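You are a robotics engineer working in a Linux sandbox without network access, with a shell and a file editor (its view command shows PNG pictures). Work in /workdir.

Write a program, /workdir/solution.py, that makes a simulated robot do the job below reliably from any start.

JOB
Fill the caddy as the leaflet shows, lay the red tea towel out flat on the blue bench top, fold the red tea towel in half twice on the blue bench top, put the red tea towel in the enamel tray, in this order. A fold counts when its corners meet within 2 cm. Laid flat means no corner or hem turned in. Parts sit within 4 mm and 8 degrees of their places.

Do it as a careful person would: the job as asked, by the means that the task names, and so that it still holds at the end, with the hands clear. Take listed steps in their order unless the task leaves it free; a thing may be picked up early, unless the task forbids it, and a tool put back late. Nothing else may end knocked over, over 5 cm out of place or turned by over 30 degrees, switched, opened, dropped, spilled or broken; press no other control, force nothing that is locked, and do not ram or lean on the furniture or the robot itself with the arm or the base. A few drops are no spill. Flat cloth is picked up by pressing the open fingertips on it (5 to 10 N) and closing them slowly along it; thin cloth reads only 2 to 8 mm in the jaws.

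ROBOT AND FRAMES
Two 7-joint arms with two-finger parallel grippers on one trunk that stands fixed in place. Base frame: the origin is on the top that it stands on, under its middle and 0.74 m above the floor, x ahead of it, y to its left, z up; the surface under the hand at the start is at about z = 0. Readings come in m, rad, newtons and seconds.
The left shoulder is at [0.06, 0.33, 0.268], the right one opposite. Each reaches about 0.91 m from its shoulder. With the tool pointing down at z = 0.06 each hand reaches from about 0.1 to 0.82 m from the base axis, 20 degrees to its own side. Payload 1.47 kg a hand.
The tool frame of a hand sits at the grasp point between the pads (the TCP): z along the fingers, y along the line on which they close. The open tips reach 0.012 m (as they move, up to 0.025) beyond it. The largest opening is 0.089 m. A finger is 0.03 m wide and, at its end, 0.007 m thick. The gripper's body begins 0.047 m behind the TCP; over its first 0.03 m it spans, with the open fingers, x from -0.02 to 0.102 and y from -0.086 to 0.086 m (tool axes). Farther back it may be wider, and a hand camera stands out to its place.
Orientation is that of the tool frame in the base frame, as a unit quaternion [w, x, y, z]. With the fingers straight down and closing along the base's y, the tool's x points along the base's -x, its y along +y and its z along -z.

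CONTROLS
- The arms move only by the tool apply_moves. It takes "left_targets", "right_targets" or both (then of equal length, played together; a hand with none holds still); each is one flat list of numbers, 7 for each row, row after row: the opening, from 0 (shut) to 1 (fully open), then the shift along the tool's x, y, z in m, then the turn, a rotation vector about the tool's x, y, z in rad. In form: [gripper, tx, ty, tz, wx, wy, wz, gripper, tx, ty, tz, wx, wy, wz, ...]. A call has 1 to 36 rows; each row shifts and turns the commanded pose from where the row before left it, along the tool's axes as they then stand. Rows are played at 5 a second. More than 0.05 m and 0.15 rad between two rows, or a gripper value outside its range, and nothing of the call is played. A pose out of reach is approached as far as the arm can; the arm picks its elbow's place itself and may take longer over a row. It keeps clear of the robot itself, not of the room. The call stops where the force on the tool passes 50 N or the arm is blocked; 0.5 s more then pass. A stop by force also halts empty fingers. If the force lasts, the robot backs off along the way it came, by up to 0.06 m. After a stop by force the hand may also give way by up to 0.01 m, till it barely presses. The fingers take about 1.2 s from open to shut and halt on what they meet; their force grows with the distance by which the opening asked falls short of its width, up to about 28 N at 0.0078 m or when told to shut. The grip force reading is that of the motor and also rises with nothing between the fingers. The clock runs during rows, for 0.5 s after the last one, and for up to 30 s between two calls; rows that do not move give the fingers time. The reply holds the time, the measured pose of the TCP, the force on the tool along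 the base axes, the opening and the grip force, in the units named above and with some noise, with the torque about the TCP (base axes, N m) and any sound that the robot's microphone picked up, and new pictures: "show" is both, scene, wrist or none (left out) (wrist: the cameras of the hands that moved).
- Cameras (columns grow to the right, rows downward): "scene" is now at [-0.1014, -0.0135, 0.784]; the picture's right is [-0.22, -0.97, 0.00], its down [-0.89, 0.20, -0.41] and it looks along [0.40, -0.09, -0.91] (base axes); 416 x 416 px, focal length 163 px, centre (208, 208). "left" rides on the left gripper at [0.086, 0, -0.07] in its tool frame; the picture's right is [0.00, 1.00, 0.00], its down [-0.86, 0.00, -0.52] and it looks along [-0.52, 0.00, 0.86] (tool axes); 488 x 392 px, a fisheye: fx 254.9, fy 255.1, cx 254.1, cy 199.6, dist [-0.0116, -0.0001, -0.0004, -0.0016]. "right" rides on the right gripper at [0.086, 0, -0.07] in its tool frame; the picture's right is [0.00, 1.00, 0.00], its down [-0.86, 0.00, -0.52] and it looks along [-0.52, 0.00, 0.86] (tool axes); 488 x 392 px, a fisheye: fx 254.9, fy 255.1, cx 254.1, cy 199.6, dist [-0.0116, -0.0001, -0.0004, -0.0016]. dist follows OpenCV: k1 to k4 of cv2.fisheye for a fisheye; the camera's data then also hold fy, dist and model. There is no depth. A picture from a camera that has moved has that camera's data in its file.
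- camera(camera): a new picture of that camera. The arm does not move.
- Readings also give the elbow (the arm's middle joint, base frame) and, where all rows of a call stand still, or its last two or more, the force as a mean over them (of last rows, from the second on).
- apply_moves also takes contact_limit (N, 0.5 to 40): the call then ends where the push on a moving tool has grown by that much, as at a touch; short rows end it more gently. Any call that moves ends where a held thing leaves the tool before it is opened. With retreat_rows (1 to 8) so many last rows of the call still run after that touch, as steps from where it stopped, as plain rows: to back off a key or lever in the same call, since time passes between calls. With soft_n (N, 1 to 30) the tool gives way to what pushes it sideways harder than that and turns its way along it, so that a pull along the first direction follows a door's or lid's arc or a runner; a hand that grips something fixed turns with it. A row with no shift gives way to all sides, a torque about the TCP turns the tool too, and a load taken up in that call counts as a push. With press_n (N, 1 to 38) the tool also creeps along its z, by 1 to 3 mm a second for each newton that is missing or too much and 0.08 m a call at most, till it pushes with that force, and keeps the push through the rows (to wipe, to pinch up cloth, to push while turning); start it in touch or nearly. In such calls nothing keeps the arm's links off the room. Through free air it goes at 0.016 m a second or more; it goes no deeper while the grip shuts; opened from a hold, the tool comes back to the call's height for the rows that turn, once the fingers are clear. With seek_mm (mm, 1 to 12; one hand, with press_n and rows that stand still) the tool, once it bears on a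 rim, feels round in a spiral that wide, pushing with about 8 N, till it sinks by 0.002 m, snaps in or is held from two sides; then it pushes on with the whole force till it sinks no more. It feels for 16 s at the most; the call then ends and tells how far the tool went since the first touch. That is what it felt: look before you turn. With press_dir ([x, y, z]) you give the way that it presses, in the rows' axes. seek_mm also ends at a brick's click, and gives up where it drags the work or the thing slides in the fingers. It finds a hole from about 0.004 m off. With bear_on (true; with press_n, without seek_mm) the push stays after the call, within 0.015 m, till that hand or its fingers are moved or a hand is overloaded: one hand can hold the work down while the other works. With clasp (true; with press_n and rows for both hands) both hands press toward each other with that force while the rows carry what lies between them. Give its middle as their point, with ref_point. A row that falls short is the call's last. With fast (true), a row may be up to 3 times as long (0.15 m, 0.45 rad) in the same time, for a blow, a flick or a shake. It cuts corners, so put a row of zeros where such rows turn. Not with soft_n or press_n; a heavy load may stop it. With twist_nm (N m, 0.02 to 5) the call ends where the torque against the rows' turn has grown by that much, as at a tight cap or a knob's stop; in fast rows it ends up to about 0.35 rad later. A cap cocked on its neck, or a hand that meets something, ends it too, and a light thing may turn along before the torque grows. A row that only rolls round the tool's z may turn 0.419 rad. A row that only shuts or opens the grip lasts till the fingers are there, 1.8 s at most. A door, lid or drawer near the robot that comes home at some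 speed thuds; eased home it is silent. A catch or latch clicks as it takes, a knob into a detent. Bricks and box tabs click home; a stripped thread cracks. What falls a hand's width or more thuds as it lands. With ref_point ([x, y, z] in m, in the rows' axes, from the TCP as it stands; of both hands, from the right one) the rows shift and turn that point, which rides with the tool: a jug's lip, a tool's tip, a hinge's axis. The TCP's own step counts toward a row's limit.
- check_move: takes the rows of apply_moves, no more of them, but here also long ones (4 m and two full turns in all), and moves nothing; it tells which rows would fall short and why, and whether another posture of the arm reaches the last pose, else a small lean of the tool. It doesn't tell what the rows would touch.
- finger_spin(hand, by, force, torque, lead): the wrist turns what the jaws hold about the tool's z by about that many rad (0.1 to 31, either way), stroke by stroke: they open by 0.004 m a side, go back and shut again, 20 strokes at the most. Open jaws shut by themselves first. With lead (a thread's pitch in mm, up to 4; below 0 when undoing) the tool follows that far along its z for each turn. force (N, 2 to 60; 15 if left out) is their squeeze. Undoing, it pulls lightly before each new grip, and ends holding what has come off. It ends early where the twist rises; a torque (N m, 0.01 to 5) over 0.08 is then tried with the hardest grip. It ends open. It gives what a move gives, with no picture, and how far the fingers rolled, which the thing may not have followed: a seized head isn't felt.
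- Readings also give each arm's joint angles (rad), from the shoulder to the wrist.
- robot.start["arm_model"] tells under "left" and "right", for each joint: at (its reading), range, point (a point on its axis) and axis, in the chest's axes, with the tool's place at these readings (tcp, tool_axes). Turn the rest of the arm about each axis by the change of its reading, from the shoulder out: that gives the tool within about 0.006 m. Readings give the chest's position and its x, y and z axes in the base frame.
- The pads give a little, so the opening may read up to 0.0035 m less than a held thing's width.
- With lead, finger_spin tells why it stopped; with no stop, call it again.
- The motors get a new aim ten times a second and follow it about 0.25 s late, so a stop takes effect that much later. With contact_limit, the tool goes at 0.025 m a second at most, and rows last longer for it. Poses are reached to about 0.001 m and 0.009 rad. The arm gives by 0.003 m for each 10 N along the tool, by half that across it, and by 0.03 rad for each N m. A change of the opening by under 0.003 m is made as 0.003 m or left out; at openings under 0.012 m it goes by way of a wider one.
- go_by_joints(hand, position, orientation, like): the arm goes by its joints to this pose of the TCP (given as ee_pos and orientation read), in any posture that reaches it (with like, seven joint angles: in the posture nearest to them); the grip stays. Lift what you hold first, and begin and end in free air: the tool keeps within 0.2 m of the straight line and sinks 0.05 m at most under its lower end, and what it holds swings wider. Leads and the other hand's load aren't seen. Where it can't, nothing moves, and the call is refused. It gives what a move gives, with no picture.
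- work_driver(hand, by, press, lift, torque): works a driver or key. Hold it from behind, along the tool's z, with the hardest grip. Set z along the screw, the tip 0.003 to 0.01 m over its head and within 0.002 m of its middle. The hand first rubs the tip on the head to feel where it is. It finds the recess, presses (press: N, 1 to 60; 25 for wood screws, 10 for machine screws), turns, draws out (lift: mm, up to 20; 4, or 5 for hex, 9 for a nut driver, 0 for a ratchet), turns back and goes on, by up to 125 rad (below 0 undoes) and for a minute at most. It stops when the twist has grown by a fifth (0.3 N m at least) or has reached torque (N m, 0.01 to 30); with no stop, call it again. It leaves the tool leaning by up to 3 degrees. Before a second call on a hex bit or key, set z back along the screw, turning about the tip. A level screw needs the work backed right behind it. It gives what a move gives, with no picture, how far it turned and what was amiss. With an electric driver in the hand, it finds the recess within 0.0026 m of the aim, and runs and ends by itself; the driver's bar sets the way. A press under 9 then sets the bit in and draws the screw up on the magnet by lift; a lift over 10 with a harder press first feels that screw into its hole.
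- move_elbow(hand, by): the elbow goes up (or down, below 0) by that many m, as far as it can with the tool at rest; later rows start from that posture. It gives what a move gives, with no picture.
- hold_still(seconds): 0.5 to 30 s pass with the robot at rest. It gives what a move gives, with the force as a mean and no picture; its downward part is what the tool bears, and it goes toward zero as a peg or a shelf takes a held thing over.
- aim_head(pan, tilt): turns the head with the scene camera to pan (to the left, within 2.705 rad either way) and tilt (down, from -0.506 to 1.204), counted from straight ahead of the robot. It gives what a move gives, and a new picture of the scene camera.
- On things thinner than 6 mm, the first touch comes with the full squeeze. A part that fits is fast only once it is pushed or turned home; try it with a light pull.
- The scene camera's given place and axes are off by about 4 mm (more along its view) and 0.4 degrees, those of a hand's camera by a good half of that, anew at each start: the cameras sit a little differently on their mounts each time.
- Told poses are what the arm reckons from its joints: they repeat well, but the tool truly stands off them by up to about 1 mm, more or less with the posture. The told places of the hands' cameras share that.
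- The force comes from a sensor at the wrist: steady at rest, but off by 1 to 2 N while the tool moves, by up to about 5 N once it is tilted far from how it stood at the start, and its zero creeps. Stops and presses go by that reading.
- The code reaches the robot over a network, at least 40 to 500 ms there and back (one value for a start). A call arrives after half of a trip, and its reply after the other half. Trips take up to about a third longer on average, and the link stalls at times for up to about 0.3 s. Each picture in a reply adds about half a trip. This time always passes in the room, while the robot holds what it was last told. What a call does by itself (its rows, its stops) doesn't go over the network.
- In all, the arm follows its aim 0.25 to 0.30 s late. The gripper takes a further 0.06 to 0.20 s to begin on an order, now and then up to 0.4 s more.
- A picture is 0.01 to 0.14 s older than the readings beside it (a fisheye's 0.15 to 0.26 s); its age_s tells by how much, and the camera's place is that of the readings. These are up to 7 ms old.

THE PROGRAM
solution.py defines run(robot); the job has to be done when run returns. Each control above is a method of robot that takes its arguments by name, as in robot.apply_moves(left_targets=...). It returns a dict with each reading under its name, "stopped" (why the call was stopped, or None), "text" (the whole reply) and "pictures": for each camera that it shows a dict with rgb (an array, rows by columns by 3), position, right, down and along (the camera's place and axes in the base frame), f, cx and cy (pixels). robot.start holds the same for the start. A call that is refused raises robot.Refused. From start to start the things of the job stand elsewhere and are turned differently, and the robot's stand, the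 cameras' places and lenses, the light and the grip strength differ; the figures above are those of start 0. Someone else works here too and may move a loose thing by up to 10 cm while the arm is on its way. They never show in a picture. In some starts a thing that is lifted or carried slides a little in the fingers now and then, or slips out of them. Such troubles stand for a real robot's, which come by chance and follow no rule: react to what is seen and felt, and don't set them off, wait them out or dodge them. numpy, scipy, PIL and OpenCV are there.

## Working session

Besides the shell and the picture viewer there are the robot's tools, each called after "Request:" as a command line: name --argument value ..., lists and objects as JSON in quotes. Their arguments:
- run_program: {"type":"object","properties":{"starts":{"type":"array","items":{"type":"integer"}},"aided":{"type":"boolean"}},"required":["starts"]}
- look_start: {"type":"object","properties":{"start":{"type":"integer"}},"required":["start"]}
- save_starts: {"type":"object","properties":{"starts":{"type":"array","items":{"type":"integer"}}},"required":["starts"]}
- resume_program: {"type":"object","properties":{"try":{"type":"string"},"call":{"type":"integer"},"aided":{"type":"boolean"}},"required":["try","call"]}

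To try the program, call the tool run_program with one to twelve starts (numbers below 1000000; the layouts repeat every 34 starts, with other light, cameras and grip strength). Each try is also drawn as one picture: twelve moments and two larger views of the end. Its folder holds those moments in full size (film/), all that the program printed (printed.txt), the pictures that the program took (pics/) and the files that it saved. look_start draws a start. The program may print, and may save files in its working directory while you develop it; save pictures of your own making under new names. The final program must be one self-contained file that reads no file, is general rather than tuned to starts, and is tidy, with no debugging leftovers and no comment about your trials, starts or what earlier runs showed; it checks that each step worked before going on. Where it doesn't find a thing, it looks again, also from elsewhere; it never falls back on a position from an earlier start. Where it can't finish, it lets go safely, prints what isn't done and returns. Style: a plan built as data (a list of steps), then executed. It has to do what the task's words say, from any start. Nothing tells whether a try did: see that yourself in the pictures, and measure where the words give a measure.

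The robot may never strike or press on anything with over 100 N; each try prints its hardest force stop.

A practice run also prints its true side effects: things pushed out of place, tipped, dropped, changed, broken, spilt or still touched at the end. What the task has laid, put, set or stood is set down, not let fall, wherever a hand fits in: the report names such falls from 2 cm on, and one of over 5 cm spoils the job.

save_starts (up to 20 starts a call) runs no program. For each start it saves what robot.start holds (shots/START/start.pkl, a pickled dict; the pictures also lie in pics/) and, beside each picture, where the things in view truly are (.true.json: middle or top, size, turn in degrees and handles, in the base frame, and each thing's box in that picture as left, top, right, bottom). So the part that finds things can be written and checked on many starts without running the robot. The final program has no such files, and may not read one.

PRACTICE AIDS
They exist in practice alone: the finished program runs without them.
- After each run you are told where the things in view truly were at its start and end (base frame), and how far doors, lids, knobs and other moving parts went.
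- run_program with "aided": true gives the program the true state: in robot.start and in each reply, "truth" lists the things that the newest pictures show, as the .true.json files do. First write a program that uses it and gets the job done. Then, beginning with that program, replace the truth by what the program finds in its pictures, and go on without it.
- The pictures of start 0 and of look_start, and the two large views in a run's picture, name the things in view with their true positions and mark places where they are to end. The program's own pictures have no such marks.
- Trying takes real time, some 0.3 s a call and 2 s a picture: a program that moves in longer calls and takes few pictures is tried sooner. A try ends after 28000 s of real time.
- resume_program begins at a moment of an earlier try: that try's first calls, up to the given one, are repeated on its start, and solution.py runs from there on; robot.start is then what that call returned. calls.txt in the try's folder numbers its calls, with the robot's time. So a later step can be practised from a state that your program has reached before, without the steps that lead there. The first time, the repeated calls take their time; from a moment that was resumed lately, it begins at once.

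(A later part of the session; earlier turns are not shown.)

View /tmp/cads.png

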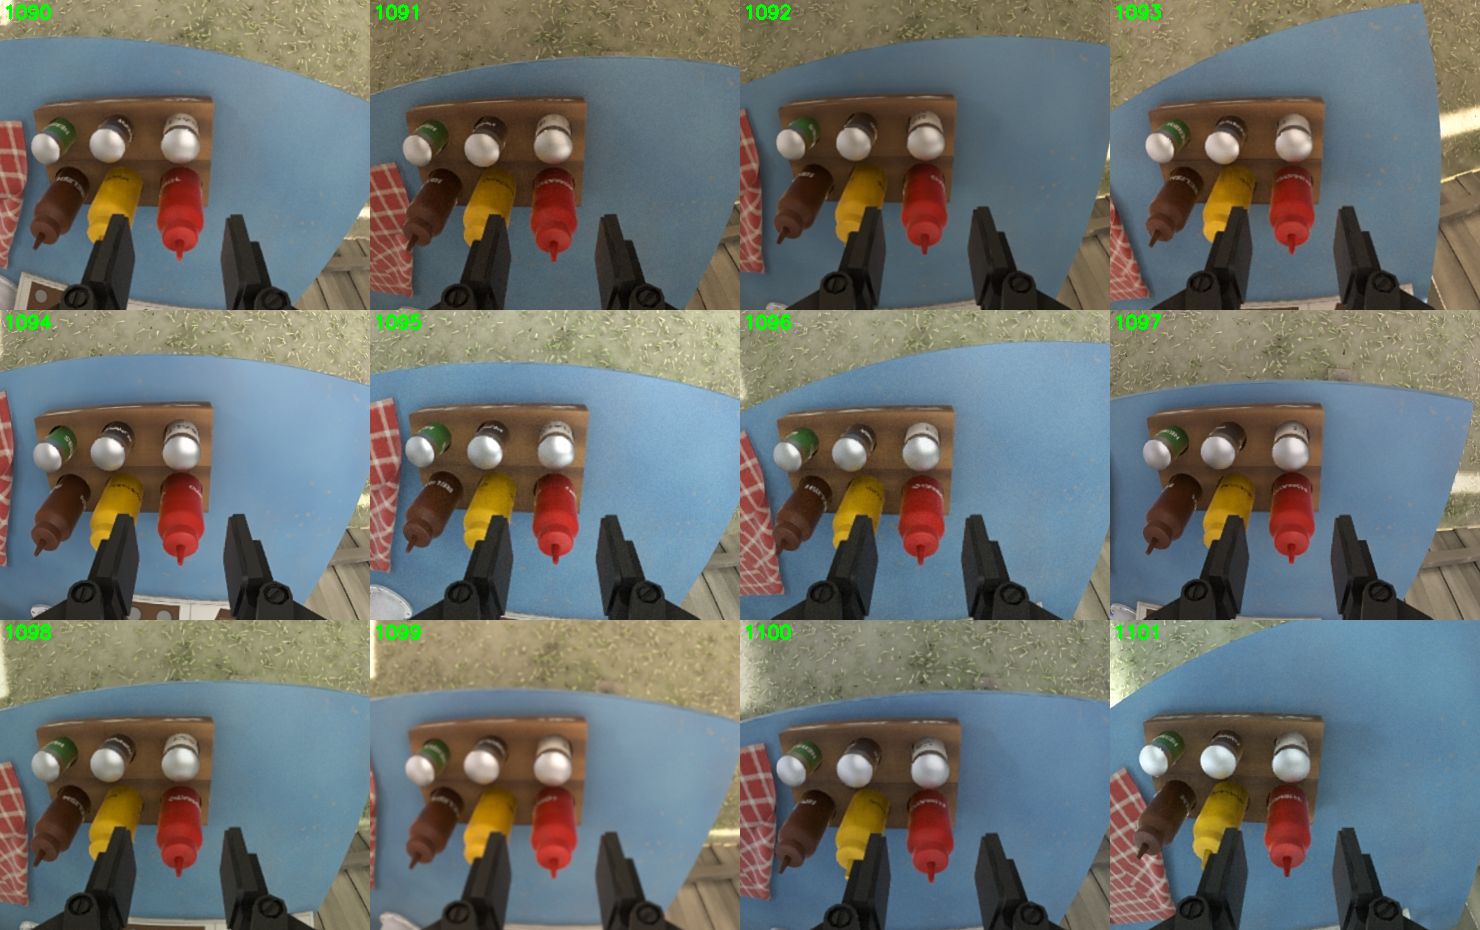

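View /tmp/ends.png

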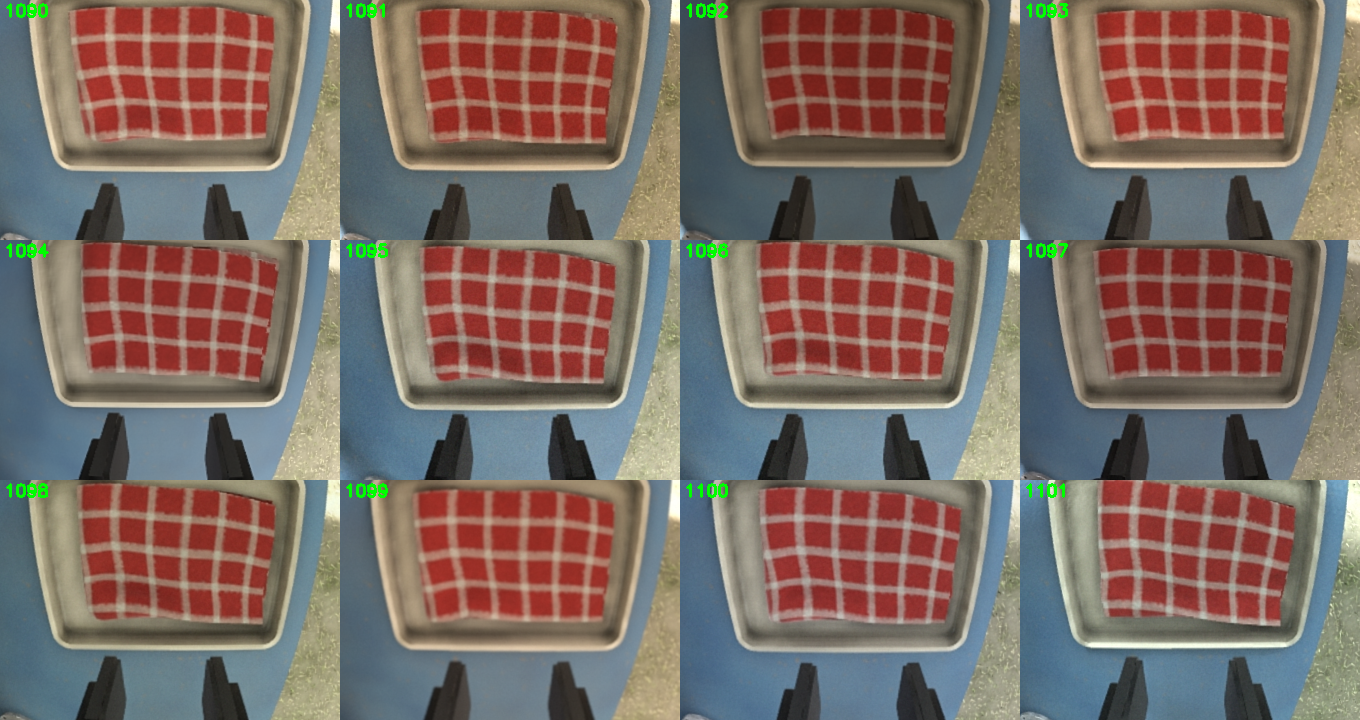

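```bash
cd /workdir; sed -n 420,900p solution.py
```

```text
    def like(self, colour):
        """For each pixel, 0 to 1, how well it has a colour."""
        if colour not in self.layers:
            misfit = (((self.tone - colour.middle) / colour.spread) ** 2).sum(2)
            self.layers[colour] = (1 / (1 + (misfit / 7) ** 3)).astype(np.float32)
        return self.layers[colour]

    def at(self, layer, points):
        """A layer's values where points appear, and 1 or 0 for whether each is in sight."""
        pixels = self.project(points)
        return pick(layer, pixels), pick(self.free, pixels)


class Plan:
    """A layer of the views (a function of a view) as it lies on a level plane, seen from above."""

    def __init__(self, views, layer, area, z, step=0.002):
        self.step, self.places = step, grid(np.arange(*area[0], step), np.arange(*area[1], step))
        values, seen = np.swapaxes([view.at(layer(view), at_height(self.places, z)) for view in views], 0, 1)
        self.seen = seen.max(0)
        self.value = (values * seen).sum(0) / (seen.sum(0) + 1e-3)

    def match(self, inside, size, angles):
        """The (x, y, angle) at which a flat shape fits best, and how well, up to 1."""
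        offsets = np.arange(-int(length(size) / 2 / self.step) - 8, 0) * self.step
        offsets = grid(*[vec(offsets, 0, -offsets[::-1])] * 2)
        best = (-1, None)
        for angle in angles:
            local = turned(offsets, -angle)
            shape = inside(local)
            rest = ~shape & (np.abs(local) < np.array(size) / 2 + 0.012).all(-1)
            stencil = (shape / shape.sum() - rest / rest.sum()).astype(np.float32)
            fit = cv2.filter2D((self.value - 0.5) * self.seen, -1, stencil, borderType=cv2.BORDER_CONSTANT)
            if fit.max() > best[0]:
                best = (fit.max(), vec(self.places.reshape(-1, 2)[fit.argmax()], angle))
        return best[1], best[0]


def fit_edges(views, curves, guess, slack, reaches=(5, 3, 2)):
    """Adjust a model's values, each within about its slack, till its curves lie on edges in the views.

    Gives the values and, for each curve, the share of its points that found an edge.
    """
    values = guess
    for reach in reaches:
        steps, marks = np.arange(-reach - 1, reach + 1.1, 0.25), []
        for view in views:
            pixels = view.project(curves(values, view))
            normals = np.gradient(pixels, axis=-2)[..., ::-1] * [1, -1]
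            normals /= np.linalg.norm(normals, axis=-1, keepdims=True)
            tones = pick(view.tone, pixels[..., None, :] + normals[..., None, :] * steps[:, None])
            tones = np.exp(tones[..., 2:] / 2) * np.concatenate([tones[..., :2], 2 + 0 * tones[..., 2:]], -1)
            contrast = np.linalg.norm(tones[..., 8:, :] - tones[..., :-8, :], axis=-1)
            weight = pick(view.free, pixels) * np.clip(contrast.max(-1) / 0.1 - 0.5, 0, 1)
            marks.append((pixels + normals * steps[4:-4][contrast.argmax(-1), None], normals, weight))

        def misses(trial):
            return np.array([((view.project(curves(trial, view)) - edges) * normals).sum(-1)
                             for view, (edges, normals, _) in zip(views, marks)])

        weights = np.array([weight for *_, weight in marks])
        values = least_squares(lambda trial: vec(weights.ravel() * np.arctan(misses(trial).ravel() / reach * 2) * reach,
                                                 (trial - guess) / slack * 2), values, x_scale=slack).x
    return values, (weights * (np.abs(misses(values)) < 1.2)).mean(-1).max(0)


# ---------------------------------------------------------------- seeing the caddy and its parts

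UP = vec(0, 0, 1)
Kind = namedtuple("Kind", "radius side painted cap height grip_z hole_radius")
BOTTLE = Kind(radius=0.021, side=0.09, painted=0.09, cap=0.112, height=0.13, grip_z=0.087, hole_radius=0.0217)
POT = Kind(radius=0.016, side=0.066, painted=0.046, cap=0.07, height=0.07, grip_z=0.06, hole_radius=0.0167)
CADDY_SIZE, CADDY_TOP, CADDY_FLOOR = vec(0.12, 0.188), 0.034, 0.008
SHEET_WIDTH, SHEET_TOP, SHEET_SLOPE = 0.42, 0.265, 0.5      # the leaflet leans back by that much of its height
WOOD = Colour((0.12, -0.15, -0.12), (0.06, 0.075, 0.19))
CHROME = Colour((-0.09, 0.05, 0.33), (0.05, 0.045, 0.27))

# What the leaflet shows: each part with its hole, in the caddy's own frame, and its colour.
Part = namedtuple("Part", "name kind hole colour")
LEAFLET = [
    Part("relish bottle", BOTTLE, (-0.031, 0.0627), Colour((0.2, -0.04, -0.7), (0.12, 0.1, 0.2))),
    Part("mustard bottle", BOTTLE, (-0.031, 0), Colour((0.12, -1.05, -0.22), (0.08, 0.3, 0.25))),
    Part("tomato sauce bottle", BOTTLE, (-0.031, -0.0627), Colour((0.9, 0.04, -0.62), (0.2, 0.1, 0.25))),
    Part("herb pot", POT, (0.031, 0.0627), Colour((-0.56, -0.1, -0.58), (0.11, 0.1, 0.25))),
    Part("pepper pot", POT, (0.031, 0), Colour((-0.25, 0.18, -0.85), (0.12, 0.08, 0.22))),
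    Part("salt pot", POT, (0.031, -0.0627), Colour((-0.11, 0.07, 0.05), (0.055, 0.04, 0.22))),
]
Found = namedtuple("Found", "foot axis score")      # the middle of a part's bottom, and the way to its top
PLAIN = 0.62        # the score from which a part is plain to see


def hole_of(part, caddy):
    return caddy[:2] + turned(part.hole, caddy[2])


def rims(parts, caddy):
    return at_height([circle(hole_of(part, caddy), part.kind.hole_radius) for part in parts], CADDY_TOP)


def fit_caddy(views, empty, caddy):
    """The caddy's (x, y, angle) near a guess, measured on the holes still empty; or None."""
    caddy, found = fit_edges(views, lambda values, view: rims(empty, values), caddy, vec(0.005, 0.005, 0.02))
    return caddy if found[0] > 0.7 or found.mean() > 0.6 else None


def match_caddy(views, last=None):
    """The caddy's rough (x, y, angle) by its wood; if it was seen before, it has not been turned round."""
    def wood(local):
        holes = [np.linalg.norm(local - part.hole, axis=-1) < part.kind.hole_radius for part in LEAFLET]
        return (np.abs(local) < CADDY_SIZE / 2).all(-1) & ~np.any(holes, 0)

    angles = rad(np.arange(0, 360, 3)) if last is None else last[2] + rad(np.arange(-60, 61, 3))
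    plan = Plan(views, lambda view: view.like(WOOD), ((0.2, 0.65), (-1.0, -0.3)), CADDY_TOP)
    caddy, fit = plan.match(wood, CADDY_SIZE, angles)
    if fit < 0.15:
        raise Failed("the caddy is not in sight")
    return caddy


def calibrate_camera(views, caddy):
    """The correction of the camera's mount by which views from several sides agree on the caddy's holes."""
    def curves(values, view):
        view.remount(values[3:])
        return rims(LEAFLET, values)

    values, found = fit_edges(views, curves, vec(caddy, np.zeros(6)), vec(0.01, 0.01, 0.05, [0.002] * 3, [0.005] * 3))
    if found.mean() < 0.8:
        raise Failed("the caddy's holes are not in sight")
    return values[3:]


def find_sheet(views):
    """The middle of the leaflet's lower edge, and the way that it faces."""
    def behind_edge(local):
        return (local[..., 0] < 0) & (local[..., 0] > -0.04) & (np.abs(local[..., 1]) < SHEET_WIDTH / 2)

    plan = Plan(views, lambda view: 1 - view.like(BENCH), ((-0.02, 0.32), (-1.1, -0.35)), 0, step=0.004)
    return plan.match(behind_edge, (0.056, SHEET_WIDTH), rad(np.arange(-20, 21, 2)))[0]


def facing(view, feet, axis, kind):
    """For parts at feet: the directions toward the camera and to the side, and the sine and cosine of the view."""
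    sight = view.eye - feet - axis * kind.side / 2
    sight /= np.linalg.norm(sight, axis=-1, keepdims=True)
    side = np.cross(axis, sight)
    sine = np.linalg.norm(side, axis=-1, keepdims=True) + 1e-6
    return np.cross(side / sine, axis), side / sine, sine[..., 0], sight @ axis


def colours_of(part, axis):
    """The colours of a part's flank and top; a lying pot's flank is lit by the sky and looks lighter and less blue."""
    if part.kind is BOTTLE:
        return part.colour, part.colour
    middle, spread = part.colour
    return part.colour if axis[2] else Colour(tuple(middle + spread * vec(1, -1.3, 1.4)), spread), CHROME


def samples_of(kind, axis):
    """Points on a part's flank, on its top and just outside it: toward the camera, to the side and along its axis."""
    r = kind.radius
    flank = [(*(r * ray(a)), z * kind.painted) for a in (-0.8, 0, 0.8) for z in (0.1, 0.35, 0.6, 0.9)]
    top = [(*point, kind.side + (0.004 if axis[2] else -0.006)) for point in circle((0, 0), 0.6 * r, 6)]
    top += [(0, 0, z) for z in (0.1, 0.11, 0.12) if kind is BOTTLE]
    ring = [(0, side * (r + 0.006), z * kind.side) for side in (-1, 1) for z in (0.15, 0.5, 0.9)]
    if axis[2]:
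        return flank, top, ring + [(r + 0.006, 0, -0.004), (-r - 0.006, 0, kind.side + 0.01)]
    ring += [(0, side * 0.013, z) for side in (-1, 1) for z in (-0.012, max(kind.height - 0.004, kind.side + 0.016))]
    return flank, top, ring + [(0, 0, -0.014), (0, 0, kind.height + 0.014)]


def likeness(views, part, feet, axis):
    """How well the views show the part at each of the feet: its colours within its outline and not around it."""
    flank, top, ring = samples_of(part.kind, axis)
    sums = np.zeros((2, 3, len(feet)))
    for view in views:
        front, side, sine, cosine = facing(view, feet, axis, part.kind)
        body, lid = map(view.like, colours_of(part, axis))
        for row, (samples, layer, weight) in enumerate([(flank, body, sine ** 2), (top, lid, cosine > -0.3),
                                                        (ring, np.maximum(body, lid), 1)]):
            f, s, z = np.array(samples).T[..., None, None]
            value, seen = view.at(layer, feet + f * front + s * side + z * axis)
            sums[:, row] += (value * seen).mean(0) * weight, seen.mean(0) * weight
    flank, top, ring = sums[0] / (sums[1] + [[0.02], [0.1], [0.1]])
    return np.sqrt((flank + 0.02) * (top + 0.02)) - 0.7 * ring


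def likeliest(views, part, free, feet, axes):
    """The best of some places and directions for a part whose middle and top are to be on free places too."""
    scores = np.array([likeness(views, part, feet, axis)
                       * np.all([free((feet + axis * z)[:, :2]) for z in (part.kind.side / 2, part.kind.side)], 0)
                       for axis in axes])
    which, where = np.unravel_index(scores.argmax(), scores.shape)
    return Found(feet[where], axes[which], scores.max())


def fit_part(views, part, found):
    """A found part's place, measured on its two sides and the front of its bottom."""
    kind, heights, arc = part.kind, np.linspace(0.012, part.kind.side - 0.008, 12), np.linspace(-1.2, 1.2, 12)
    zeros, ones = np.zeros(12), np.ones(12)
    lines = [(zeros, ones, heights), (zeros, -ones, heights), (np.cos(arc), np.sin(arc), 0.001 * ones)]

    def pose(values):
        return Found(found.foot + vec(values[:2], 0), spin(values[2] * UP) @ found.axis, found.score)

    def outline(values, view):
        foot, axis, _ = pose(values)
        front, side, _, _ = facing(view, foot, axis, kind)
        return np.array([foot + kind.radius * (np.outer(f, front) + np.outer(s, side)) + np.outer(z, axis)
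                         for f, s, z in lines])

    return pose(fit_edges(views, outline, np.zeros(3), vec(0.004, 0.004, 0.1), (4, 3, 2))[0])


def cap_sign(views, part, found):
    """How much more a lying part's top differs from its middle than its foot does: a cap is narrower, or of metal."""
    kind, (foot, axis, _) = part.kind, found
    end, angles = np.linspace(0.006, 0.012, 3), np.linspace(-1.1, 1.1, 6)[:, None, None]
    line = foot + np.outer(vec(end, np.linspace(0.25, 0.7, 7) * kind.cap, kind.cap - end), axis)
    sign = 0
    for view in views:
        front, side, sine, _ = facing(view, foot, axis, kind)
        tones, seen = view.at(view.tone, line + kind.radius * (np.sin(angles) * side + np.cos(angles) * front))
        changes = np.linalg.norm(tones - np.median(tones[:, 3:-3], 1, keepdims=True), axis=-1).clip(0, 0.5)
        sign += seen.min() * sine ** 4 * (changes[:, -3:] - changes[:, :3]).mean()
    return sign


def find_part(views, part, free):
    """Where a part stands, or lies, if that fits clearly better; free tells which places it could be at."""
    places = grid(np.arange(0.06, 0.6, 0.006), np.arange(-0.99, -0.25, 0.006)).reshape(-1, 2)
    places, near = places[free(places)], at_height(grid(*[np.arange(-0.006, 0.0061, 0.002)] * 2).reshape(-1, 2), 0)
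    search = partial(likeliest, views, part, free)
    best = search(search(at_height(places, 0), [UP]).foot + near, [UP])
    if best.score < PLAIN:
        foot, axis, _ = search(at_height(places, part.kind.radius), at_height(circle((0, 0), 1, 24), 0))
        ways = [search(end + near, [spin(turn * UP) @ way for turn in (-0.1, 0, 0.1)])
                for end, way in ((foot, axis), (foot + part.kind.cap * axis, -axis))]
        lying = max(ways, key=lambda found: found.score + cap_sign(views, part, found))
        best = lying if lying.score > best.score + 0.11 else best
    return fit_part(views, part, best)


def middle_of(part, found):
    return (found.foot + found.axis * part.kind.side / 2)[:2]


def find_parts(views, parts, free):
    """Where each part is; of two that seem to be in one place, the less likely one is sought elsewhere."""
    def untaken(places):
        return free(places) & (cdist(places, np.reshape(taken, (-1, 2))) > 0.025).all(1)

    finds, taken = {part: find_part(views, part, free) for part in parts}, []
    for part in sorted(parts, key=lambda part: -finds[part].score):
        if not untaken(middle_of(part, finds[part])[None]):
            finds[part] = find_part(views, part, untaken)
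        taken.append(middle_of(part, finds[part]))
    return finds


# ---------------------------------------------------------------- filling the caddy

CARRY_Z = 0.148     # height of a carried part's bottom: over the bottles in the caddy
APPROACH_Z = 0.21   # height from which the hand comes down on a part
RETREAT = 0.045     # how far the fingers draw back from a part that they have let go
LOOKOUTS = [[((0.33, -0.72, 0.33), -90), ((0.42, -0.63, 0.27), 0), ((0.33, -0.56, 0.33), 90)],
            [((0.36, -0.5, 0.3), 30), ((0.44, -0.74, 0.3), -40), ((0.32, -0.8, 0.3), -120)]]


class NoRoom(Failed):
    """Other things leave the hand no room."""


def hand_points(width):
    """Points on the outside of a hand and its wrist, in the tool frame."""
    half, tip = width / 2, tip_reach(width)
    finger = [(half, tip), (half + 0.007, tip), (half + 0.009, 0), (half + 0.017, -0.015), (half + 0.028, -0.03),
              (half + 0.042, -0.047), (half + 0.042, -0.075), (half + 0.015, -0.047)]
    points = [(x, side * y, z) for y, z in finger for side in (-1, 1) for x in (-0.016, 0, 0.016)]
    points += [(x, y, z) for x in (-0.02, 0.04, 0.06, 0.08, 0.102) for y in (-0.03, -0.01, 0.01, 0.03)
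               for z in (-0.047, -0.075)]
    points += [(*point, z) for point in circle((0, 0), 0.052, 16) for z in (-0.08, -0.14, -0.2)]
    return np.array(points)


def as_balls(centres, radius):
    """Balls as rows of (x, y, z, radius)."""
    return np.column_stack([centres, np.full(len(centres), radius)])


def clearance(pose, balls):
    """Least distance from a hand to things given as balls."""
    points = pose.point + hand_points(pose.width) @ pose.axes.T
    return (cdist(points, balls[:, :3]) - balls[:, 3]).min()


def balls_of(part, found):
    kind = part.kind
    chain = [(z, kind.radius) for z in np.linspace(0.008, kind.side - 0.006, 8)]
    chain += [(0.1, 0.016), (0.115, 0.008), (0.125, 0.006)] * (kind is BOTTLE)
    return np.array([vec(found.foot + z * found.axis, radius) for z, radius in chain])


class Filling:
    """Puts the parts in the caddy with the right hand, and keeps what is known of where things are."""

    def __init__(self, rig):
        self.rig, self.arm = rig, rig.arms[RIGHT]
        self.caddy = self.sheet = None
        self.views, self.loose, self.placed = [], {}, []

    def empty(self):
        return [part for part in LEAFLET if part not in self.placed]

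    def seated(self, part):
        return Found(vec(hole_of(part, self.caddy), CADDY_FLOOR), UP, 1)

    def obstacles(self, but=None):
        """All that stands on this end of the bench, as balls."""
        things = {**self.loose, **{part: self.seated(part) for part in self.placed}}
        block = grid(np.linspace(-0.047, 0.047, 7), np.linspace(-0.081, 0.081, 11)).reshape(-1, 2)
        block = at_height(self.caddy[:2] + turned(block, self.caddy[2]), 0.018)
        z, y = grid(np.arange(0, SHEET_TOP, 0.015), np.linspace(-1, 1, 29) * (SHEET_WIDTH / 2 - 0.01)).reshape(-1, 2).T
        sheet = at_height(self.sheet[:2] + turned(np.stack([-SHEET_SLOPE * z - 0.012, y], 1), self.sheet[2]), z)
        return np.vstack([as_balls(block, 0.018), as_balls(sheet, 0.014),
                          *(balls_of(part, found) for part, found in things.items() if part is not but)])

    def is_free(self, places):
        """For places on the bench, whether a loose part could be there."""
        x, y = turned(places - self.sheet[:2], -self.sheet[2]).T
        clear = (x > 0.012) | (np.abs(y) > SHEET_WIDTH / 2 + 0.02)
        clear &= (np.abs(turned(places - self.caddy[:2], -self.caddy[2])) > CADDY_SIZE / 2).any(1)
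        return clear & (np.linalg.norm(places - self.arm.base, axis=1) > 0.1)

    def look_round(self, lookouts):
        rig, views = self.rig, []
        home = self.arm.base - rig.pose(RIGHT).point[:2]
        if length(home) > 0.58:
            rig.shift([RIGHT], vec((length(home) - 0.56) * unit(home), 0.03))
        rig.rise([RIGHT], 0.38 if rig.pose(RIGHT).point[0] < 0.12 else 0.3)
        for point, yaw in lookouts:
            (rig.swing if rig.holds(RIGHT) else rig.travel)(RIGHT, Pose(vec(point), down(rad(yaw))))
            views.append(rig.look(RIGHT))
        return views

    def find_caddy(self, views):
        caddy = match_caddy(views, self.caddy)
        if self.caddy is None:
            self.rig.mount[RIGHT] = calibrate_camera(views, caddy)
        caddy = fit_caddy(views, self.empty(), caddy)
        if caddy is None:
            raise Failed("the caddy's holes are not in sight")
        self.caddy = caddy

    def survey(self):
        """Find the caddy, the leaflet and the loose parts; where one is not plain to see, look from more sides."""
        self.views, self.loose = [], {}
        for lookouts in LOOKOUTS:
            self.views += self.look_round(lookouts)
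            try:
                self.find_caddy(self.views)
            except Failed:
                continue
            self.sheet = find_sheet(self.views)
            finds = find_parts(self.views, self.empty(), self.is_free)
            self.loose = {part: found for part, found in finds.items() if found.score > 0.2}
            if all(found.score > PLAIN and found.axis[2] for found in finds.values()):
                return

    def roomy(self, part, options):
        """Of (pose, dislike) pairs, the poses that the hand can come down to clear of the other things, best first."""
        balls, options = self.obstacles(but=part), list(options)
        rooms = [min(clearance(raised(pose, z), balls) for z in (0, 0.03, 0.06)) for pose, _ in options]
        ranked = sorted(zip(rooms, options), key=lambda pair: pair[1][1] - min(pair[0], 0.016))
        return [pose for room, (pose, _) in ranked if room > 0.001]

    def carrying(self, part, start, goal):
        """The poses by which a held part goes from one pose to over another, above all that stands between."""
        start, goal = (at_level(pose, CARRY_Z + part.kind.grip_z)._replace(width=None) for pose in (start, goal))
        upright = goal._replace(axes=down(yaw_of(goal.axes), max(0, lean_of(goal.axes))))
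        return [start, *self.arm.way_round(start, upright), goal]

    def can_carry(self, part, grasp, goal=None):
        """Whether the arm can come down to a grasp, lift the part, bring it to a goal and leave it there."""
        way = self.carrying(part, grasp, goal or grasp)
        if goal:
            way += [raised(goal, -0.01), *self.arm.way_up(Pose(goal.point - RETREAT * goal.axes[:, 2], goal.axes))]
        return self.arm.room_along([at_level(grasp, APPROACH_Z), grasp, *way], margin=0.08) > 0

    def hole_yaw(self, part):
        """Where the hand's camera points as a part goes in: the fingers then pass beside no bottle."""
        return wrap(self.caddy[2] - rad(90) * (part.kind is BOTTLE))

    def look_closer(self, part):
        """How far a part is from where it was thought to be, by one more view from near by."""
        view, found = self.rig.look(RIGHT), self.loose[part]
        near = at_height(grid(*[np.arange(-0.021, 0.022, 0.003)] * 2).reshape(-1, 2), 0)
        scores = likeness([view], part, found.foot + near, found.axis)
        here = scores[np.linalg.norm(near, axis=1) < 0.0035].max()
        if here < max(0.2, 0.65 * scores.max()):
            raise Failed(f"the {part.name} is not where it was")
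        return fit_part([*self.views, view], part, found).foot - found.foot

    def take(self, part, grasp):
        """Come down on a part from above, see that it is still there, and shut the jaws on it."""
        rig = self.rig
        rig.travel(RIGHT, at_level(grasp, APPROACH_Z))
        rig.move({RIGHT: [raised(grasp, max(0.06, 0.14 - grasp.point[2]))]})
        if rig.move({RIGHT: [grasp._replace(point=grasp.point + self.look_closer(part))]}, step=0.02, contact_limit=6):
            raise Failed(f"something is in the way of the {part.name}")
        rig.shift([RIGHT], 0, width=0.0)
        if abs(rig.read(RIGHT, "gripper_width") - 2 * part.kind.radius + 0.001) > 0.004:
            rig.shift([RIGHT], 0, width=grasp.width)
            raise Failed(f"the jaws missed the {part.name}")

    def lift(self, part):
        self.rig.rise([RIGHT], CARRY_Z + part.kind.grip_z, step=0.025)
        if not self.rig.holds(RIGHT):
            raise Failed(f"the {part.name} has slipped out of the jaws")

    def release(self, part):
        self.rig.shift([RIGHT], 0, width=2 * part.kind.radius + 0.012)
        self.rig.shift([RIGHT], -RETREAT * self.rig.pose(RIGHT).axes[:, 2])
        self.rig.withdraw(RIGHT)

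    def set_down(self, part, pose):
        """Carry a held part to a pose on the bench, lower it till it touches and let go."""
        rig = self.rig
        self.lift(part)
        rig.move({RIGHT: self.carrying(part, rig.pose(RIGHT), pose)[1:]}, step=0.03, turn=0.12)
        if not rig.rise([RIGHT], pose.point[2] + 0.007, step=0.01, contact_limit=3):
            rig.rise([RIGHT], pose.point[2] - 0.01, step=0.002, contact_limit=3)
        self.release(part)

    def handle(self, part, grasp, place):
        """Take a part and place it; if that fails with the part still held, put it back."""
        self.take(part, grasp)
        try:
            place()
        except Failed:
            if self.rig.holds(RIGHT):
                self.set_down(part, grasp)
            raise

    def in_hole(self, part, held):
        """The pose with a part in its hole and at the bench's level, given the tool's axes as it holds the part."""
        turn = spin((self.hole_yaw(part) - yaw_of(held)) * UP)
        return Pose(vec(hole_of(part, self.caddy), part.kind.grip_z), turn @ held)

    def grasps(self, part):
        """Grasps near a part's top, from above; where it lies, with the camera on that side."""
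        (foot, axis, _), kind = self.loose[part], part.kind
        width = 2 * kind.radius + 0.02
        if axis[2]:
            return self.roomy(part, [(Pose(foot + kind.grip_z * UP, down(yaw, lean), width),
                                      0.001 * abs(yaw - self.hole_yaw(part)) + 0.015 * lean)
                                     for lean in rad([0, 10, 18, 25]) for yaw in rad(np.arange(-150, 121, 15))])
        point = vec((foot + (kind.grip_z - 0.008) * axis)[:2], 0.026)
        return self.roomy(part, [(Pose(point + 0.012 * lean * (axis + UP), down(heading(axis) + skew, lean), width),
                                  0.03 * abs(skew) - 0.015 * lean)
                                 for lean in rad([25, 15, 5]) for skew in rad([0, -12, 12])])

    def free_spots(self, part, room):
        """Spots of bare bench within easy reach that have some room about them, with how much they have."""
        bench = Plan(self.views, lambda view: view.like(BENCH), ((0.2, 0.52), (-0.9, -0.38)), 0, step=0.006)
        spots = bench.places[::5, ::5][cv2.blur(bench.value, (9, 9))[::5, ::5] > 0.85]
        balls = self.obstacles(but=part)
        rooms = (cdist(spots, balls[:, :2]) - balls[:, 3]).min(1)
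        return [(spot, gap) for spot, gap in zip(spots, rooms) if gap > room and length(spot - self.arm.base) < 0.6]

    def relocate(self, part, grasps, goals):
        """Move a part by the first grasp and goal that the arm can manage; goals(grasp) gives (pose, dislike) pairs."""
        for grasp in islice(filter(partial(self.can_carry, part), grasps), 4):
            for goal in self.roomy(part, goals(grasp))[:60]:
                if self.can_carry(part, grasp, goal):
                    return self.handle(part, grasp, lambda: self.set_down(part, goal))
        raise NoRoom(f"there is no room for the hand at the {part.name}")

    def stand_elsewhere(self, part, away_from=None):
        """Stand a part, upright or lying, on a free spot of the bench."""
        (foot, axis, _), base, balls = self.loose[part], self.arm.base, self.obstacles(but=part)
        spots = [spot for spot, _ in self.free_spots(part, 0.045)
```

```bash
cd /workdir; sed -n 900,1290p solution.py
```

```text
        spots = [spot for spot, _ in self.free_spots(part, 0.045)
                 if away_from is None or length(spot - away_from) > 0.16]

        def goals(grasp):
            upright = spin(np.cross(vec(ray(yaw_of(grasp.axes)), 0), UP) * (0 if axis[2] else np.pi / 2))
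            for spot, skew in product(spots, rad([0, -35, 35, -70, 70])):
                turn = spin((heading(spot - base) + skew - yaw_of(grasp.axes)) * UP) @ upright
                pose = Pose(vec(spot, 0) + turn @ (grasp.point - foot), turn @ grasp.axes, grasp.width)
                wrist = pose.point - 0.27 * pose.axes[:, 2]
                if cdist([wrist], balls[:, :3]).min() > 0.17 and length(wrist[:2] - base) > 0.24:
                    yield pose, 0.002 * abs(skew) - 0.03 * min(wrist[1], -0.35)

        self.relocate(part, self.grasps(part), goals)

    def lay_elsewhere(self, part):
        """Take a lying part by its middle and lay it on a roomy spot, with its top away from the arm's base."""
        axis, kind = self.loose[part].axis, part.kind
        middle, spots = vec(middle_of(part, self.loose[part]), 0.027), self.free_spots(part, kind.height / 2 + 0.01)

        def grasps():
            for half, lean, along in product((0, np.pi), rad([0, -15, 15, -30]), (0, -0.015, 0.015)):
                point, axes = middle + along * axis + 0.012 * abs(lean) * UP, down(heading(axis) + half, lean)
                yield Pose(point, axes, 2 * kind.radius + 0.02), 0.015 * abs(lean) + 0.1 * abs(along)

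        def goals(grasp):
            for (spot, room), skew in product(spots, rad([0, -45, 45, -90, 90])):
                outward = spot - self.arm.base
                turn = spin((heading(outward) + skew - heading(axis)) * UP)
                pose = Pose(vec(spot, middle[2]) + turn @ (grasp.point - middle), turn @ grasp.axes, grasp.width)
                twist = abs(wrap(yaw_of(pose.axes) - heading(outward)))
                yield pose, 0.003 * twist - 0.1 * room + 0.1 * abs(length(outward) - 0.35)

        self.relocate(part, self.roomy(part, grasps()), goals)

    def drag_clear(self, part):
        """Set the fingertips astride a lying part that has no room beside it, and draw it toward a free spot."""
        rig, found, radius = self.rig, self.loose[part], part.kind.radius
        middle, own, balls = middle_of(part, found), balls_of(part, found), self.obstacles(but=part)
        shifts = [vec(0.04 * unit(spot - middle), 0) for spot, _ in self.free_spots(part, 0.045)]
        poses = self.roomy(part, [(by_tip(vec(middle, 1.87 * radius), down(heading(found.axis) + half), radius), 0)
                                  for half in (0, np.pi)])
        pose = next(filter(partial(self.can_carry, part), poses), None)
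        if not (pose and shifts):
            raise NoRoom(f"there is no room for the hand at the {part.name}")

        def room(shift):
            return (cdist(own[:, :3] + shift, balls[:, :3]) - balls[:, 3] - own[:, 3:]).min()

        rig.travel(RIGHT, at_level(pose, APPROACH_Z))
        rig.move({RIGHT: [raised(pose, 0.03)]})
        rig.move({RIGHT: [raised(pose, -0.005)]}, step=0.005, contact_limit=2)
        rig.shift([RIGHT], max(shifts, key=lambda shift: room(shift / 2) + room(shift)), step=0.003, rest=2, press_n=3)
        rig.withdraw(RIGHT)

    def make_room(self, part):
        """Move a standing part that is next to this one out of the way, or else move this one."""
        foot, axis, _ = self.loose[part]
        here = Pose(foot + part.kind.grip_z * axis, down(heading(axis)), 0.06)
        rooms = {other: clearance(here, balls_of(other, found))
                 for other, found in self.loose.items() if other is not part and found.axis[2]}
        for other in sorted(rooms, key=rooms.get):
            with suppress(NoRoom):
                if rooms[other] < 0.04:
                    return self.stand_elsewhere(other, away_from=here.point[:2])
        if axis[2]:
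            return self.stand_elsewhere(part, away_from=here.point[:2])
        with suppress(NoRoom):
            return self.lay_elsewhere(part)
        return self.drag_clear(part)

    def over_hole(self, part):
        """Carry a part to over its hole, wherever the caddy now is; gives the pose that it is to go down to."""
        rig, held = self.rig, self.rig.pose(RIGHT).axes
        self.lift(part)
        for lookouts in [*LOOKOUTS, None]:
            rig.swing(RIGHT, raised(self.in_hole(part, held), CARRY_Z), step=0.03)
            caddy = fit_caddy([rig.look(RIGHT)], self.empty(), self.caddy)
            if caddy is not None:
                self.caddy = caddy
                return self.in_hole(part, held)
            if lookouts:
                self.find_caddy(self.look_round(lookouts))
        raise Failed("the caddy's holes are not in sight")

    def insert(self, part):
        """Lower a held part into its hole, feeling for the hole if it meets the rim.

        A part that has slid in the jaws seems to sink less, so less is asked of it once it has been pressed home.
        """
        rig, goal = self.rig, self.over_hole(part)
        rig.move({RIGHT: [raised(goal, CADDY_TOP + 0.018)]}, step=0.03)
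        for seek, sunk in ((4, 0.01), (9, 0.005), (None, 0.005)):
            rig.rise([RIGHT], goal.point[2] - 0.006, step=0.01, contact_limit=4)
            if rig.pose(RIGHT).point[2] - part.kind.grip_z < CADDY_TOP - sunk:
                return
            if seek:
                rig.shift([RIGHT], 0, rest=3, press_n=9, seek_mm=seek, press_dir=(-UP @ goal.axes).tolist())
                rig.shift([RIGHT], 0.002 * UP)
        raise Failed(f"the {part.name} does not go into its hole")

    def stands_in_hole(self, part):
        view = self.rig.look(RIGHT)
        top = at_height(circle(hole_of(part, self.caddy), 0.008, 8), CADDY_FLOOR + part.kind.side + 0.004)
        share = view.at(view.like(colours_of(part, UP)[1]), top)[0].mean()
        return share > 0.2

    def try_to_put(self, part):
        """Put a part in its hole and give True, or else do what must be done first."""
        if part not in self.loose:
            self.survey()
        if part not in self.loose:
            raise Failed(f"the {part.name} is not in sight")
        if not self.loose[part].axis[2]:
            with suppress(NoRoom):
                return self.stand_elsewhere(part)
        for grasp in self.grasps(part):
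            if self.loose[part].axis[2] and self.can_carry(part, grasp, self.in_hole(part, grasp.axes)):
                self.handle(part, grasp, lambda: self.insert(part))
                self.release(part)
                return self.stands_in_hole(part)
        return self.make_room(part)

    def put(self, part):
        trouble = Failed(f"the {part.name} is not seen in its hole")
        for _ in range(10):
            try:
                if self.try_to_put(part):
                    self.placed.append(part)
                    del self.loose[part]
                    return
            except Failed as failure:
                trouble = failure
                self.rig.let_go([RIGHT])
            self.loose = {}
        raise trouble


# ---------------------------------------------------------------- seeing the towel and the tray

TOWEL_SIZE = vec(0.31, 0.45)
TRAY_SIZE, TRAY_TOP, TRAY_LIP = vec(0.3, 0.225), 0.03, 0.004
ENAMEL = Colour((-0.05, -0.04, 0.3), (0.06, 0.06, 0.8))
FAR_LEFT, NEAR_LEFT, NEAR_RIGHT, FAR_RIGHT = range(4)
SIGNS = np.array([(1, 1), (-1, 1), (-1, -1), (1, -1)])
FOLD_HEIGHT = 0.01      # how high the bulge of a loose fold stands over the cloth
Flap = namedtuple("Flap", "depth corner outward")


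class Box(namedtuple("Box", "centre angle size")):
    """A rectangle on the bench."""

    def at(self, local):
        return self.centre + turned(local, self.angle)

    def corners(self, inset=0.0):
        return self.at(SIGNS * (self.size / 2 - inset))

    def sides(self, count=40):
        return np.linspace(self.corners(), np.roll(self.corners(), -1, 0), count, axis=1)

    def nearest(self, point, inset):
        return self.at(np.clip(turned(point - self.centre, -self.angle), inset - self.size / 2, self.size / 2 - inset))

    def outside(self, points):
        """How far points lie outside the rectangle; below 0 within."""
        return (np.abs(turned(points - self.centre, -self.angle)) - self.size / 2).max(-1)


def disc(radius, step):
    return cv2.getStructuringElement(cv2.MORPH_ELLIPSE, (2 * round(radius / step) + 1,) * 2)


def redness(view):
    """For each pixel, how red it is; in the sun's glare the towel's red shows as pink."""
    red, green, blue = np.moveaxis(view.picture["rgb"].astype(int), -1, 0)
    return np.where((red > 245) & (green < 220) & (blue > green - 25), np.float32(1), view.tone[..., 0])


class Cloth:
    """The towel's outline in some views, the box that its straight sides lie on, and its outermost corners."""

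    def __init__(self, views, z=0.003):
        plan = Plan(views, redness, ((0.05, 0.68), (-0.75, 0.32)), z, step=0.001)
        stripe = disc(0.012, plan.step)     # bridges the white stripes between the red squares
        red = cv2.erode(np.uint8(binary_fill_holes(cv2.dilate(np.uint8(plan.value > 0.45), stripe))), stripe)
        _, labels, sizes, _ = cv2.connectedComponentsWithStats(red)
        if sizes[1:, 4].max(initial=0) * plan.step ** 2 < 0.01:
            raise Failed("the towel is not in sight")
        red = np.uint8(labels == 1 + sizes[1:, 4].argmax())
        mask = red | cv2.dilate(red, np.ones((17, 17))) & (plan.value > 0.02) & (plan.seen > 0.5)
        columns, rows = max(cv2.findContours(mask, cv2.RETR_EXTERNAL, cv2.CHAIN_APPROX_NONE)[0], key=len)[:, 0].T
        self.outline = plan.places[rows, columns]
        eye = views[0].eye
        self.raised_outline = self.outline + (eye[:2] - self.outline) * FOLD_HEIGHT / eye[2]
        self.whole = cv2.erode(plan.seen, disc(0.002, plan.step))[rows, columns].min() > 0.5
        self.box = max(map(self.box_at, rad(np.arange(-45, 45, 0.5))), key=lambda box: np.exp(
            -np.abs(box.outside(self.outline)) / 0.004).sum())
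        self.corners = self.outermost(turned(SIGNS, self.box.angle))

    def outermost(self, directions):
        return self.outline[(self.outline @ np.transpose(directions)).argmax(0)]

    def corner(self, index):
        """A corner that lies flat, measured on the two hems beside it."""
        inward = turned(self.corners[index] - self.outline, -self.box.angle) * SIGNS[index]
        beside = (np.abs(inward[:, ::-1] - 0.018) < 0.013) & (inward < 0.015)
        offset = [np.median(inward[hem, axis]) if hem.any() else 0 for axis, hem in enumerate(beside.T)]
        return self.corners[index] - turned(offset * SIGNS[index], self.box.angle)

    def hem(self, start, way, width):
        """Where a band of some width, going one way from a point on the towel, crosses its outline."""
        out, aside = turned(self.outline - start, -heading(way)).T
        crossing = out[(np.abs(aside) < width / 2) & (out > 0)]
        if not len(crossing):
            raise Failed("the towel is out of shape")
        return start + way * np.median(crossing)

    def end(self, sign):
        """The middle of the towel's far (1) or near (-1) end."""
        return self.hem(self.box.centre, sign * ray(self.box.angle), 0.08)

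    def box_at(self, angle):
        low, high = np.percentile(turned(self.outline, -angle), (1, 99), axis=0)
        return Box(turned((low + high) / 2, angle), angle, high - low)

    def opened(self):
        """The box that the towel would cover if opened where it lies; a diagonal of full length tells it best."""
        diagonals = self.corners[:2] - self.corners[2:]
        index = np.linalg.norm(diagonals, axis=1).argmax()
        if length(diagonals[index]) < length(TOWEL_SIZE) - 0.02:
            return self.box._replace(size=TOWEL_SIZE)
        return Box(self.corners[index] - diagonals[index] / 2,
                   wrap(heading(diagonals[index]) - heading(SIGNS[index] * TOWEL_SIZE)), TOWEL_SIZE)

    def flap(self, index):
        """A corner that is turned in, mirrored over the fold that cuts it off the outline."""
        corner, angle = self.opened().corners()[index], self.opened().angle
        for _ in range(3):
            gaps = np.linalg.norm(self.outline - corner, axis=1)
            if gaps.min() < 0.07:       # a small flap is measured against the hems beside it
                near = self.outline[gaps < 3.2 * gaps.min() + 0.02]
                corner = turned((turned(near, -angle) * SIGNS[index]).max(0) * SIGNS[index], angle)
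        normals = turned(SIGNS[index] * ray(rad(np.arange(10, 81))).reshape(2, -1).T, angle)
        depths = ((corner - self.raised_outline) @ normals.T).min(0)
        return Flap(depths.max(), corner, normals[depths.argmax()])


def corner_below(view, expected, outward):
    """Where a corner of the lower layer lies, seen past the edge that a hand holds."""
    corner = Cloth([view]).outermost(outward)
    return corner if length(corner - expected) < 0.05 else expected


def whiteness(view):
    """For each pixel, how like enamel it is; in the sun's glare that shows as plain white."""
    return np.maximum(view.like(ENAMEL), np.clip((np.float32(view.picture["rgb"][..., :2].min(2)) - 215) / 40, 0, 0.8))


def find_tray(views):
    plan = Plan(views, whiteness, ((0.1, 0.7), (-0.3, 0.4)), TRAY_TOP - 0.003)
    pose, score = plan.match(lambda local: (np.abs(local) < TRAY_SIZE / 2 + TRAY_LIP).all(-1), TRAY_SIZE,
                             rad(np.arange(-30, 31)))
    if score < 0.2:
        raise Failed("the tray is not in sight")
    return Box(pose[:2], pose[2], TRAY_SIZE)


def find_bench_edge(views, y):
    """The x at which the bench top ends, ahead of the robot and about this y."""
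    area = ((0.45, 0.7), (y - 0.1, y + 0.1))
    plan = Plan(views, lambda view: view.tone[..., 0] - view.tone[..., 1], area, 0, step=0.001)
    blue = ((plan.value < -0.25) & (plan.seen > 0.5)).mean(1) > 0.15
    if not blue.any() or plan.seen[np.flatnonzero(blue)[-1] + 1:][:5].sum() == 0:
        raise Failed("the edge of the bench is not in sight")
    return plan.places[blue, 0, 0].max()


# ---------------------------------------------------------------- working the towel

CAMERA = vec(0.086, 0, -0.07)       # where a hand's camera rides, in the tool frame
PARKED = Pose(vec(0.33, 0.5, 0.2), down(0))
INWARD = {LEFT: rad(-90), RIGHT: rad(90)}
SCOOPING = {LEFT: (24, 25), RIGHT: (31, 0)}     # lean and tilt; the left hand reaches the bench's edge only so
STRIP_SIZE = vec(0.155, 0.457)
SPREAD = dict(width=0.085, force=5, step=0.011)     # open fingertips slide folded layers as one

# The least and the most that the towel may cover in each state: (width, length).
FLAT = ((0.22, 0.3), (0.42, 0.55))
FOLDED_ONCE = ((0.145, 0.43), (0.185, 0.5))
FOLDED_TWICE = ((0.145, 0.21), (0.205, 0.26))


def by_finger(tip, axes, width, side):
    """The pose that puts the lowest corner of the finger on one side level with a point."""
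    dip = 0.015 * abs(axes[2, 0]) * axes[:, 2]
    return by_tip(tip - dip - axes[:, 1] * np.sign(axes[:2, 1] @ side) * max(width, 0.004) / 2, axes, width)


class Folding:
    """Lays the towel flat, folds it and puts it in the tray. It is always measured with the right hand's camera."""

    def __init__(self, rig, filling):
        self.rig, self.filling = rig, filling
        self.tray = self.edge = self.cloth = self.overhanging = None

    # -- looking

    def park(self):
        if length(self.rig.pose(LEFT).point - PARKED.point) > 0.01:
            self.rig.travel(LEFT, PARKED)

    def look(self, point, height, yaw=0.0):
        """A view from a height with a point in its middle, and the left hand out of the way."""
        self.park()
        self.lift(RIGHT, vec(max(point[0], 0.42), point[1], 0.2))
        self.rig.travel(RIGHT, Pose(vec(point + 0.26 * height * ray(yaw), height) - down(yaw) @ CAMERA, down(yaw)))
        return self.rig.look(RIGHT)

    def lift(self, hand, point):
        """Take a low right hand to a point, rising only there: close to its base, its elbow would go too far back."""
        here = self.rig.pose(hand)
        if hand == RIGHT and here.point[2] < 0.11:
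            self.rig.move({hand: [Pose(vec(point[:2], z), here.axes) for z in (0.09, point[2])]})

    def see_tray(self):
        self.tray = find_tray([self.look(vec(0.38, 0.05), 0.4, rad(90))])
        self.tray = find_tray([self.look(self.tray.centre, 0.3, rad(90))])

    def see(self, centre, height=0.38, yaw=0.0):
        """Measure the towel, from further places while a part of it is out of sight."""
        views = [self.look(centre, height, yaw)]
        self.cloth = Cloth(views)
        for side in (1, -1):
            if not self.cloth.whole:
                views.append(self.look(vec(0.4, centre[1] + 0.1 * side), 0.38, side * rad(90)))
                self.cloth = Cloth(views)
        return self.cloth

    def obstacles(self):
        """The tray's walls and the things at the caddy's end of the bench, as balls."""
        wall = self.tray.sides().reshape(-1, 2)
        return np.vstack([self.filling.obstacles(), as_balls(at_height(wall, 0.01), 0),
                          as_balls(at_height(wall, TRAY_TOP - TRAY_LIP), TRAY_LIP)])

    def berth(self, wish, margin):
        """The box nearest to a wished one that keeps a margin from all other things, or as much of it as can be."""
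        balls = self.obstacles()
        things = np.vstack([balls[balls[:, 2] < 0.02], *(vec(arm.base, 0, 0.055) for arm in self.rig.arms.values())])
        shifts = grid(np.arange(-0.02, 0.001, 0.004), np.arange(-0.06, 0.061, 0.001)).reshape(-1, 2)
        rooms = (wish.outside(things[:, :2] - shifts[:, None]) - things[:, 3]).min(1)
        best = np.argmax(4 * np.minimum(rooms, margin) - np.linalg.norm(shifts, axis=1))
        return wish._replace(centre=wish.centre + shifts[best])

    # -- what the hands do

    def fingertips(self, paths, width=0.0):
        """Paths of (point, yaw) as poses just over the cloth; a hand leans over its fingers' flat side to reach far."""
        poses = {}
        for hand, path in paths.items():
            home, side = self.rig.arms[hand].base - path[0][0], across(ray(path[0][1]))
            lean = np.clip((length(home) - 0.68) / 0.15, 0, 0.35)
            poses[hand] = [self.aside(by_tip(vec(point, 0.008), down(yaw, lean, side * np.sign(side @ home)), width))[0]
                           for point, yaw in path]
        return poses

    def aside(self, *poses):
        """Poses of a hand, moved along the bench as little as it takes to be clear of the other things."""
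        balls = self.obstacles()
        for shift in sorted(np.arange(-0.024, 0.025, 0.003), key=abs):
            moved = [pose._replace(point=pose.point + (0, shift, 0)) for pose in poses]
            if all(clearance(pose, balls) > 0.005 for pose in moved):
                return moved
        raise NoRoom("there is no room for a hand at the towel")

    def come_down(self, paths):
        """Bring hands from above to the starts of their paths, with the arms posed to follow these."""
        for hand in sorted(paths, reverse=True):
            first, last = paths[hand][0], paths[hand][-1]
            way = [Pose(vec(first.point[:2], 0.12), first.axes), *paths[hand], raised(last, 0.03)]
            self.lift(hand, way[0].point)
            self.rig.travel(hand, way[0], self.rig.arms[hand].best_swing(way))
        self.rig.move({hand: [raised(path[0], 0.04)] for hand, path in paths.items()}, step=0.03)
        if self.rig.move({hand: [raised(path[0], 0.004)] for hand, path in paths.items()}, step=0.005, contact_limit=8):
            raise Failed("something is in the way of a hand")
        self.rig.move({hand: path[:1] for hand, path in paths.items()})
        return paths

    def draw(self, paths, force=5.5, step=0.006):
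        """Press the fingertips on the cloth and draw it along; the force is on top of what they read in the air."""
        force += np.clip(max(self.rig.read(hand, "ft_force")[2] for hand in paths), 0, 3)
        self.rig.move({hand: path[1:] for hand, path in paths.items()}, step=step, turn=0.06, rest=5, press_n=force)
```

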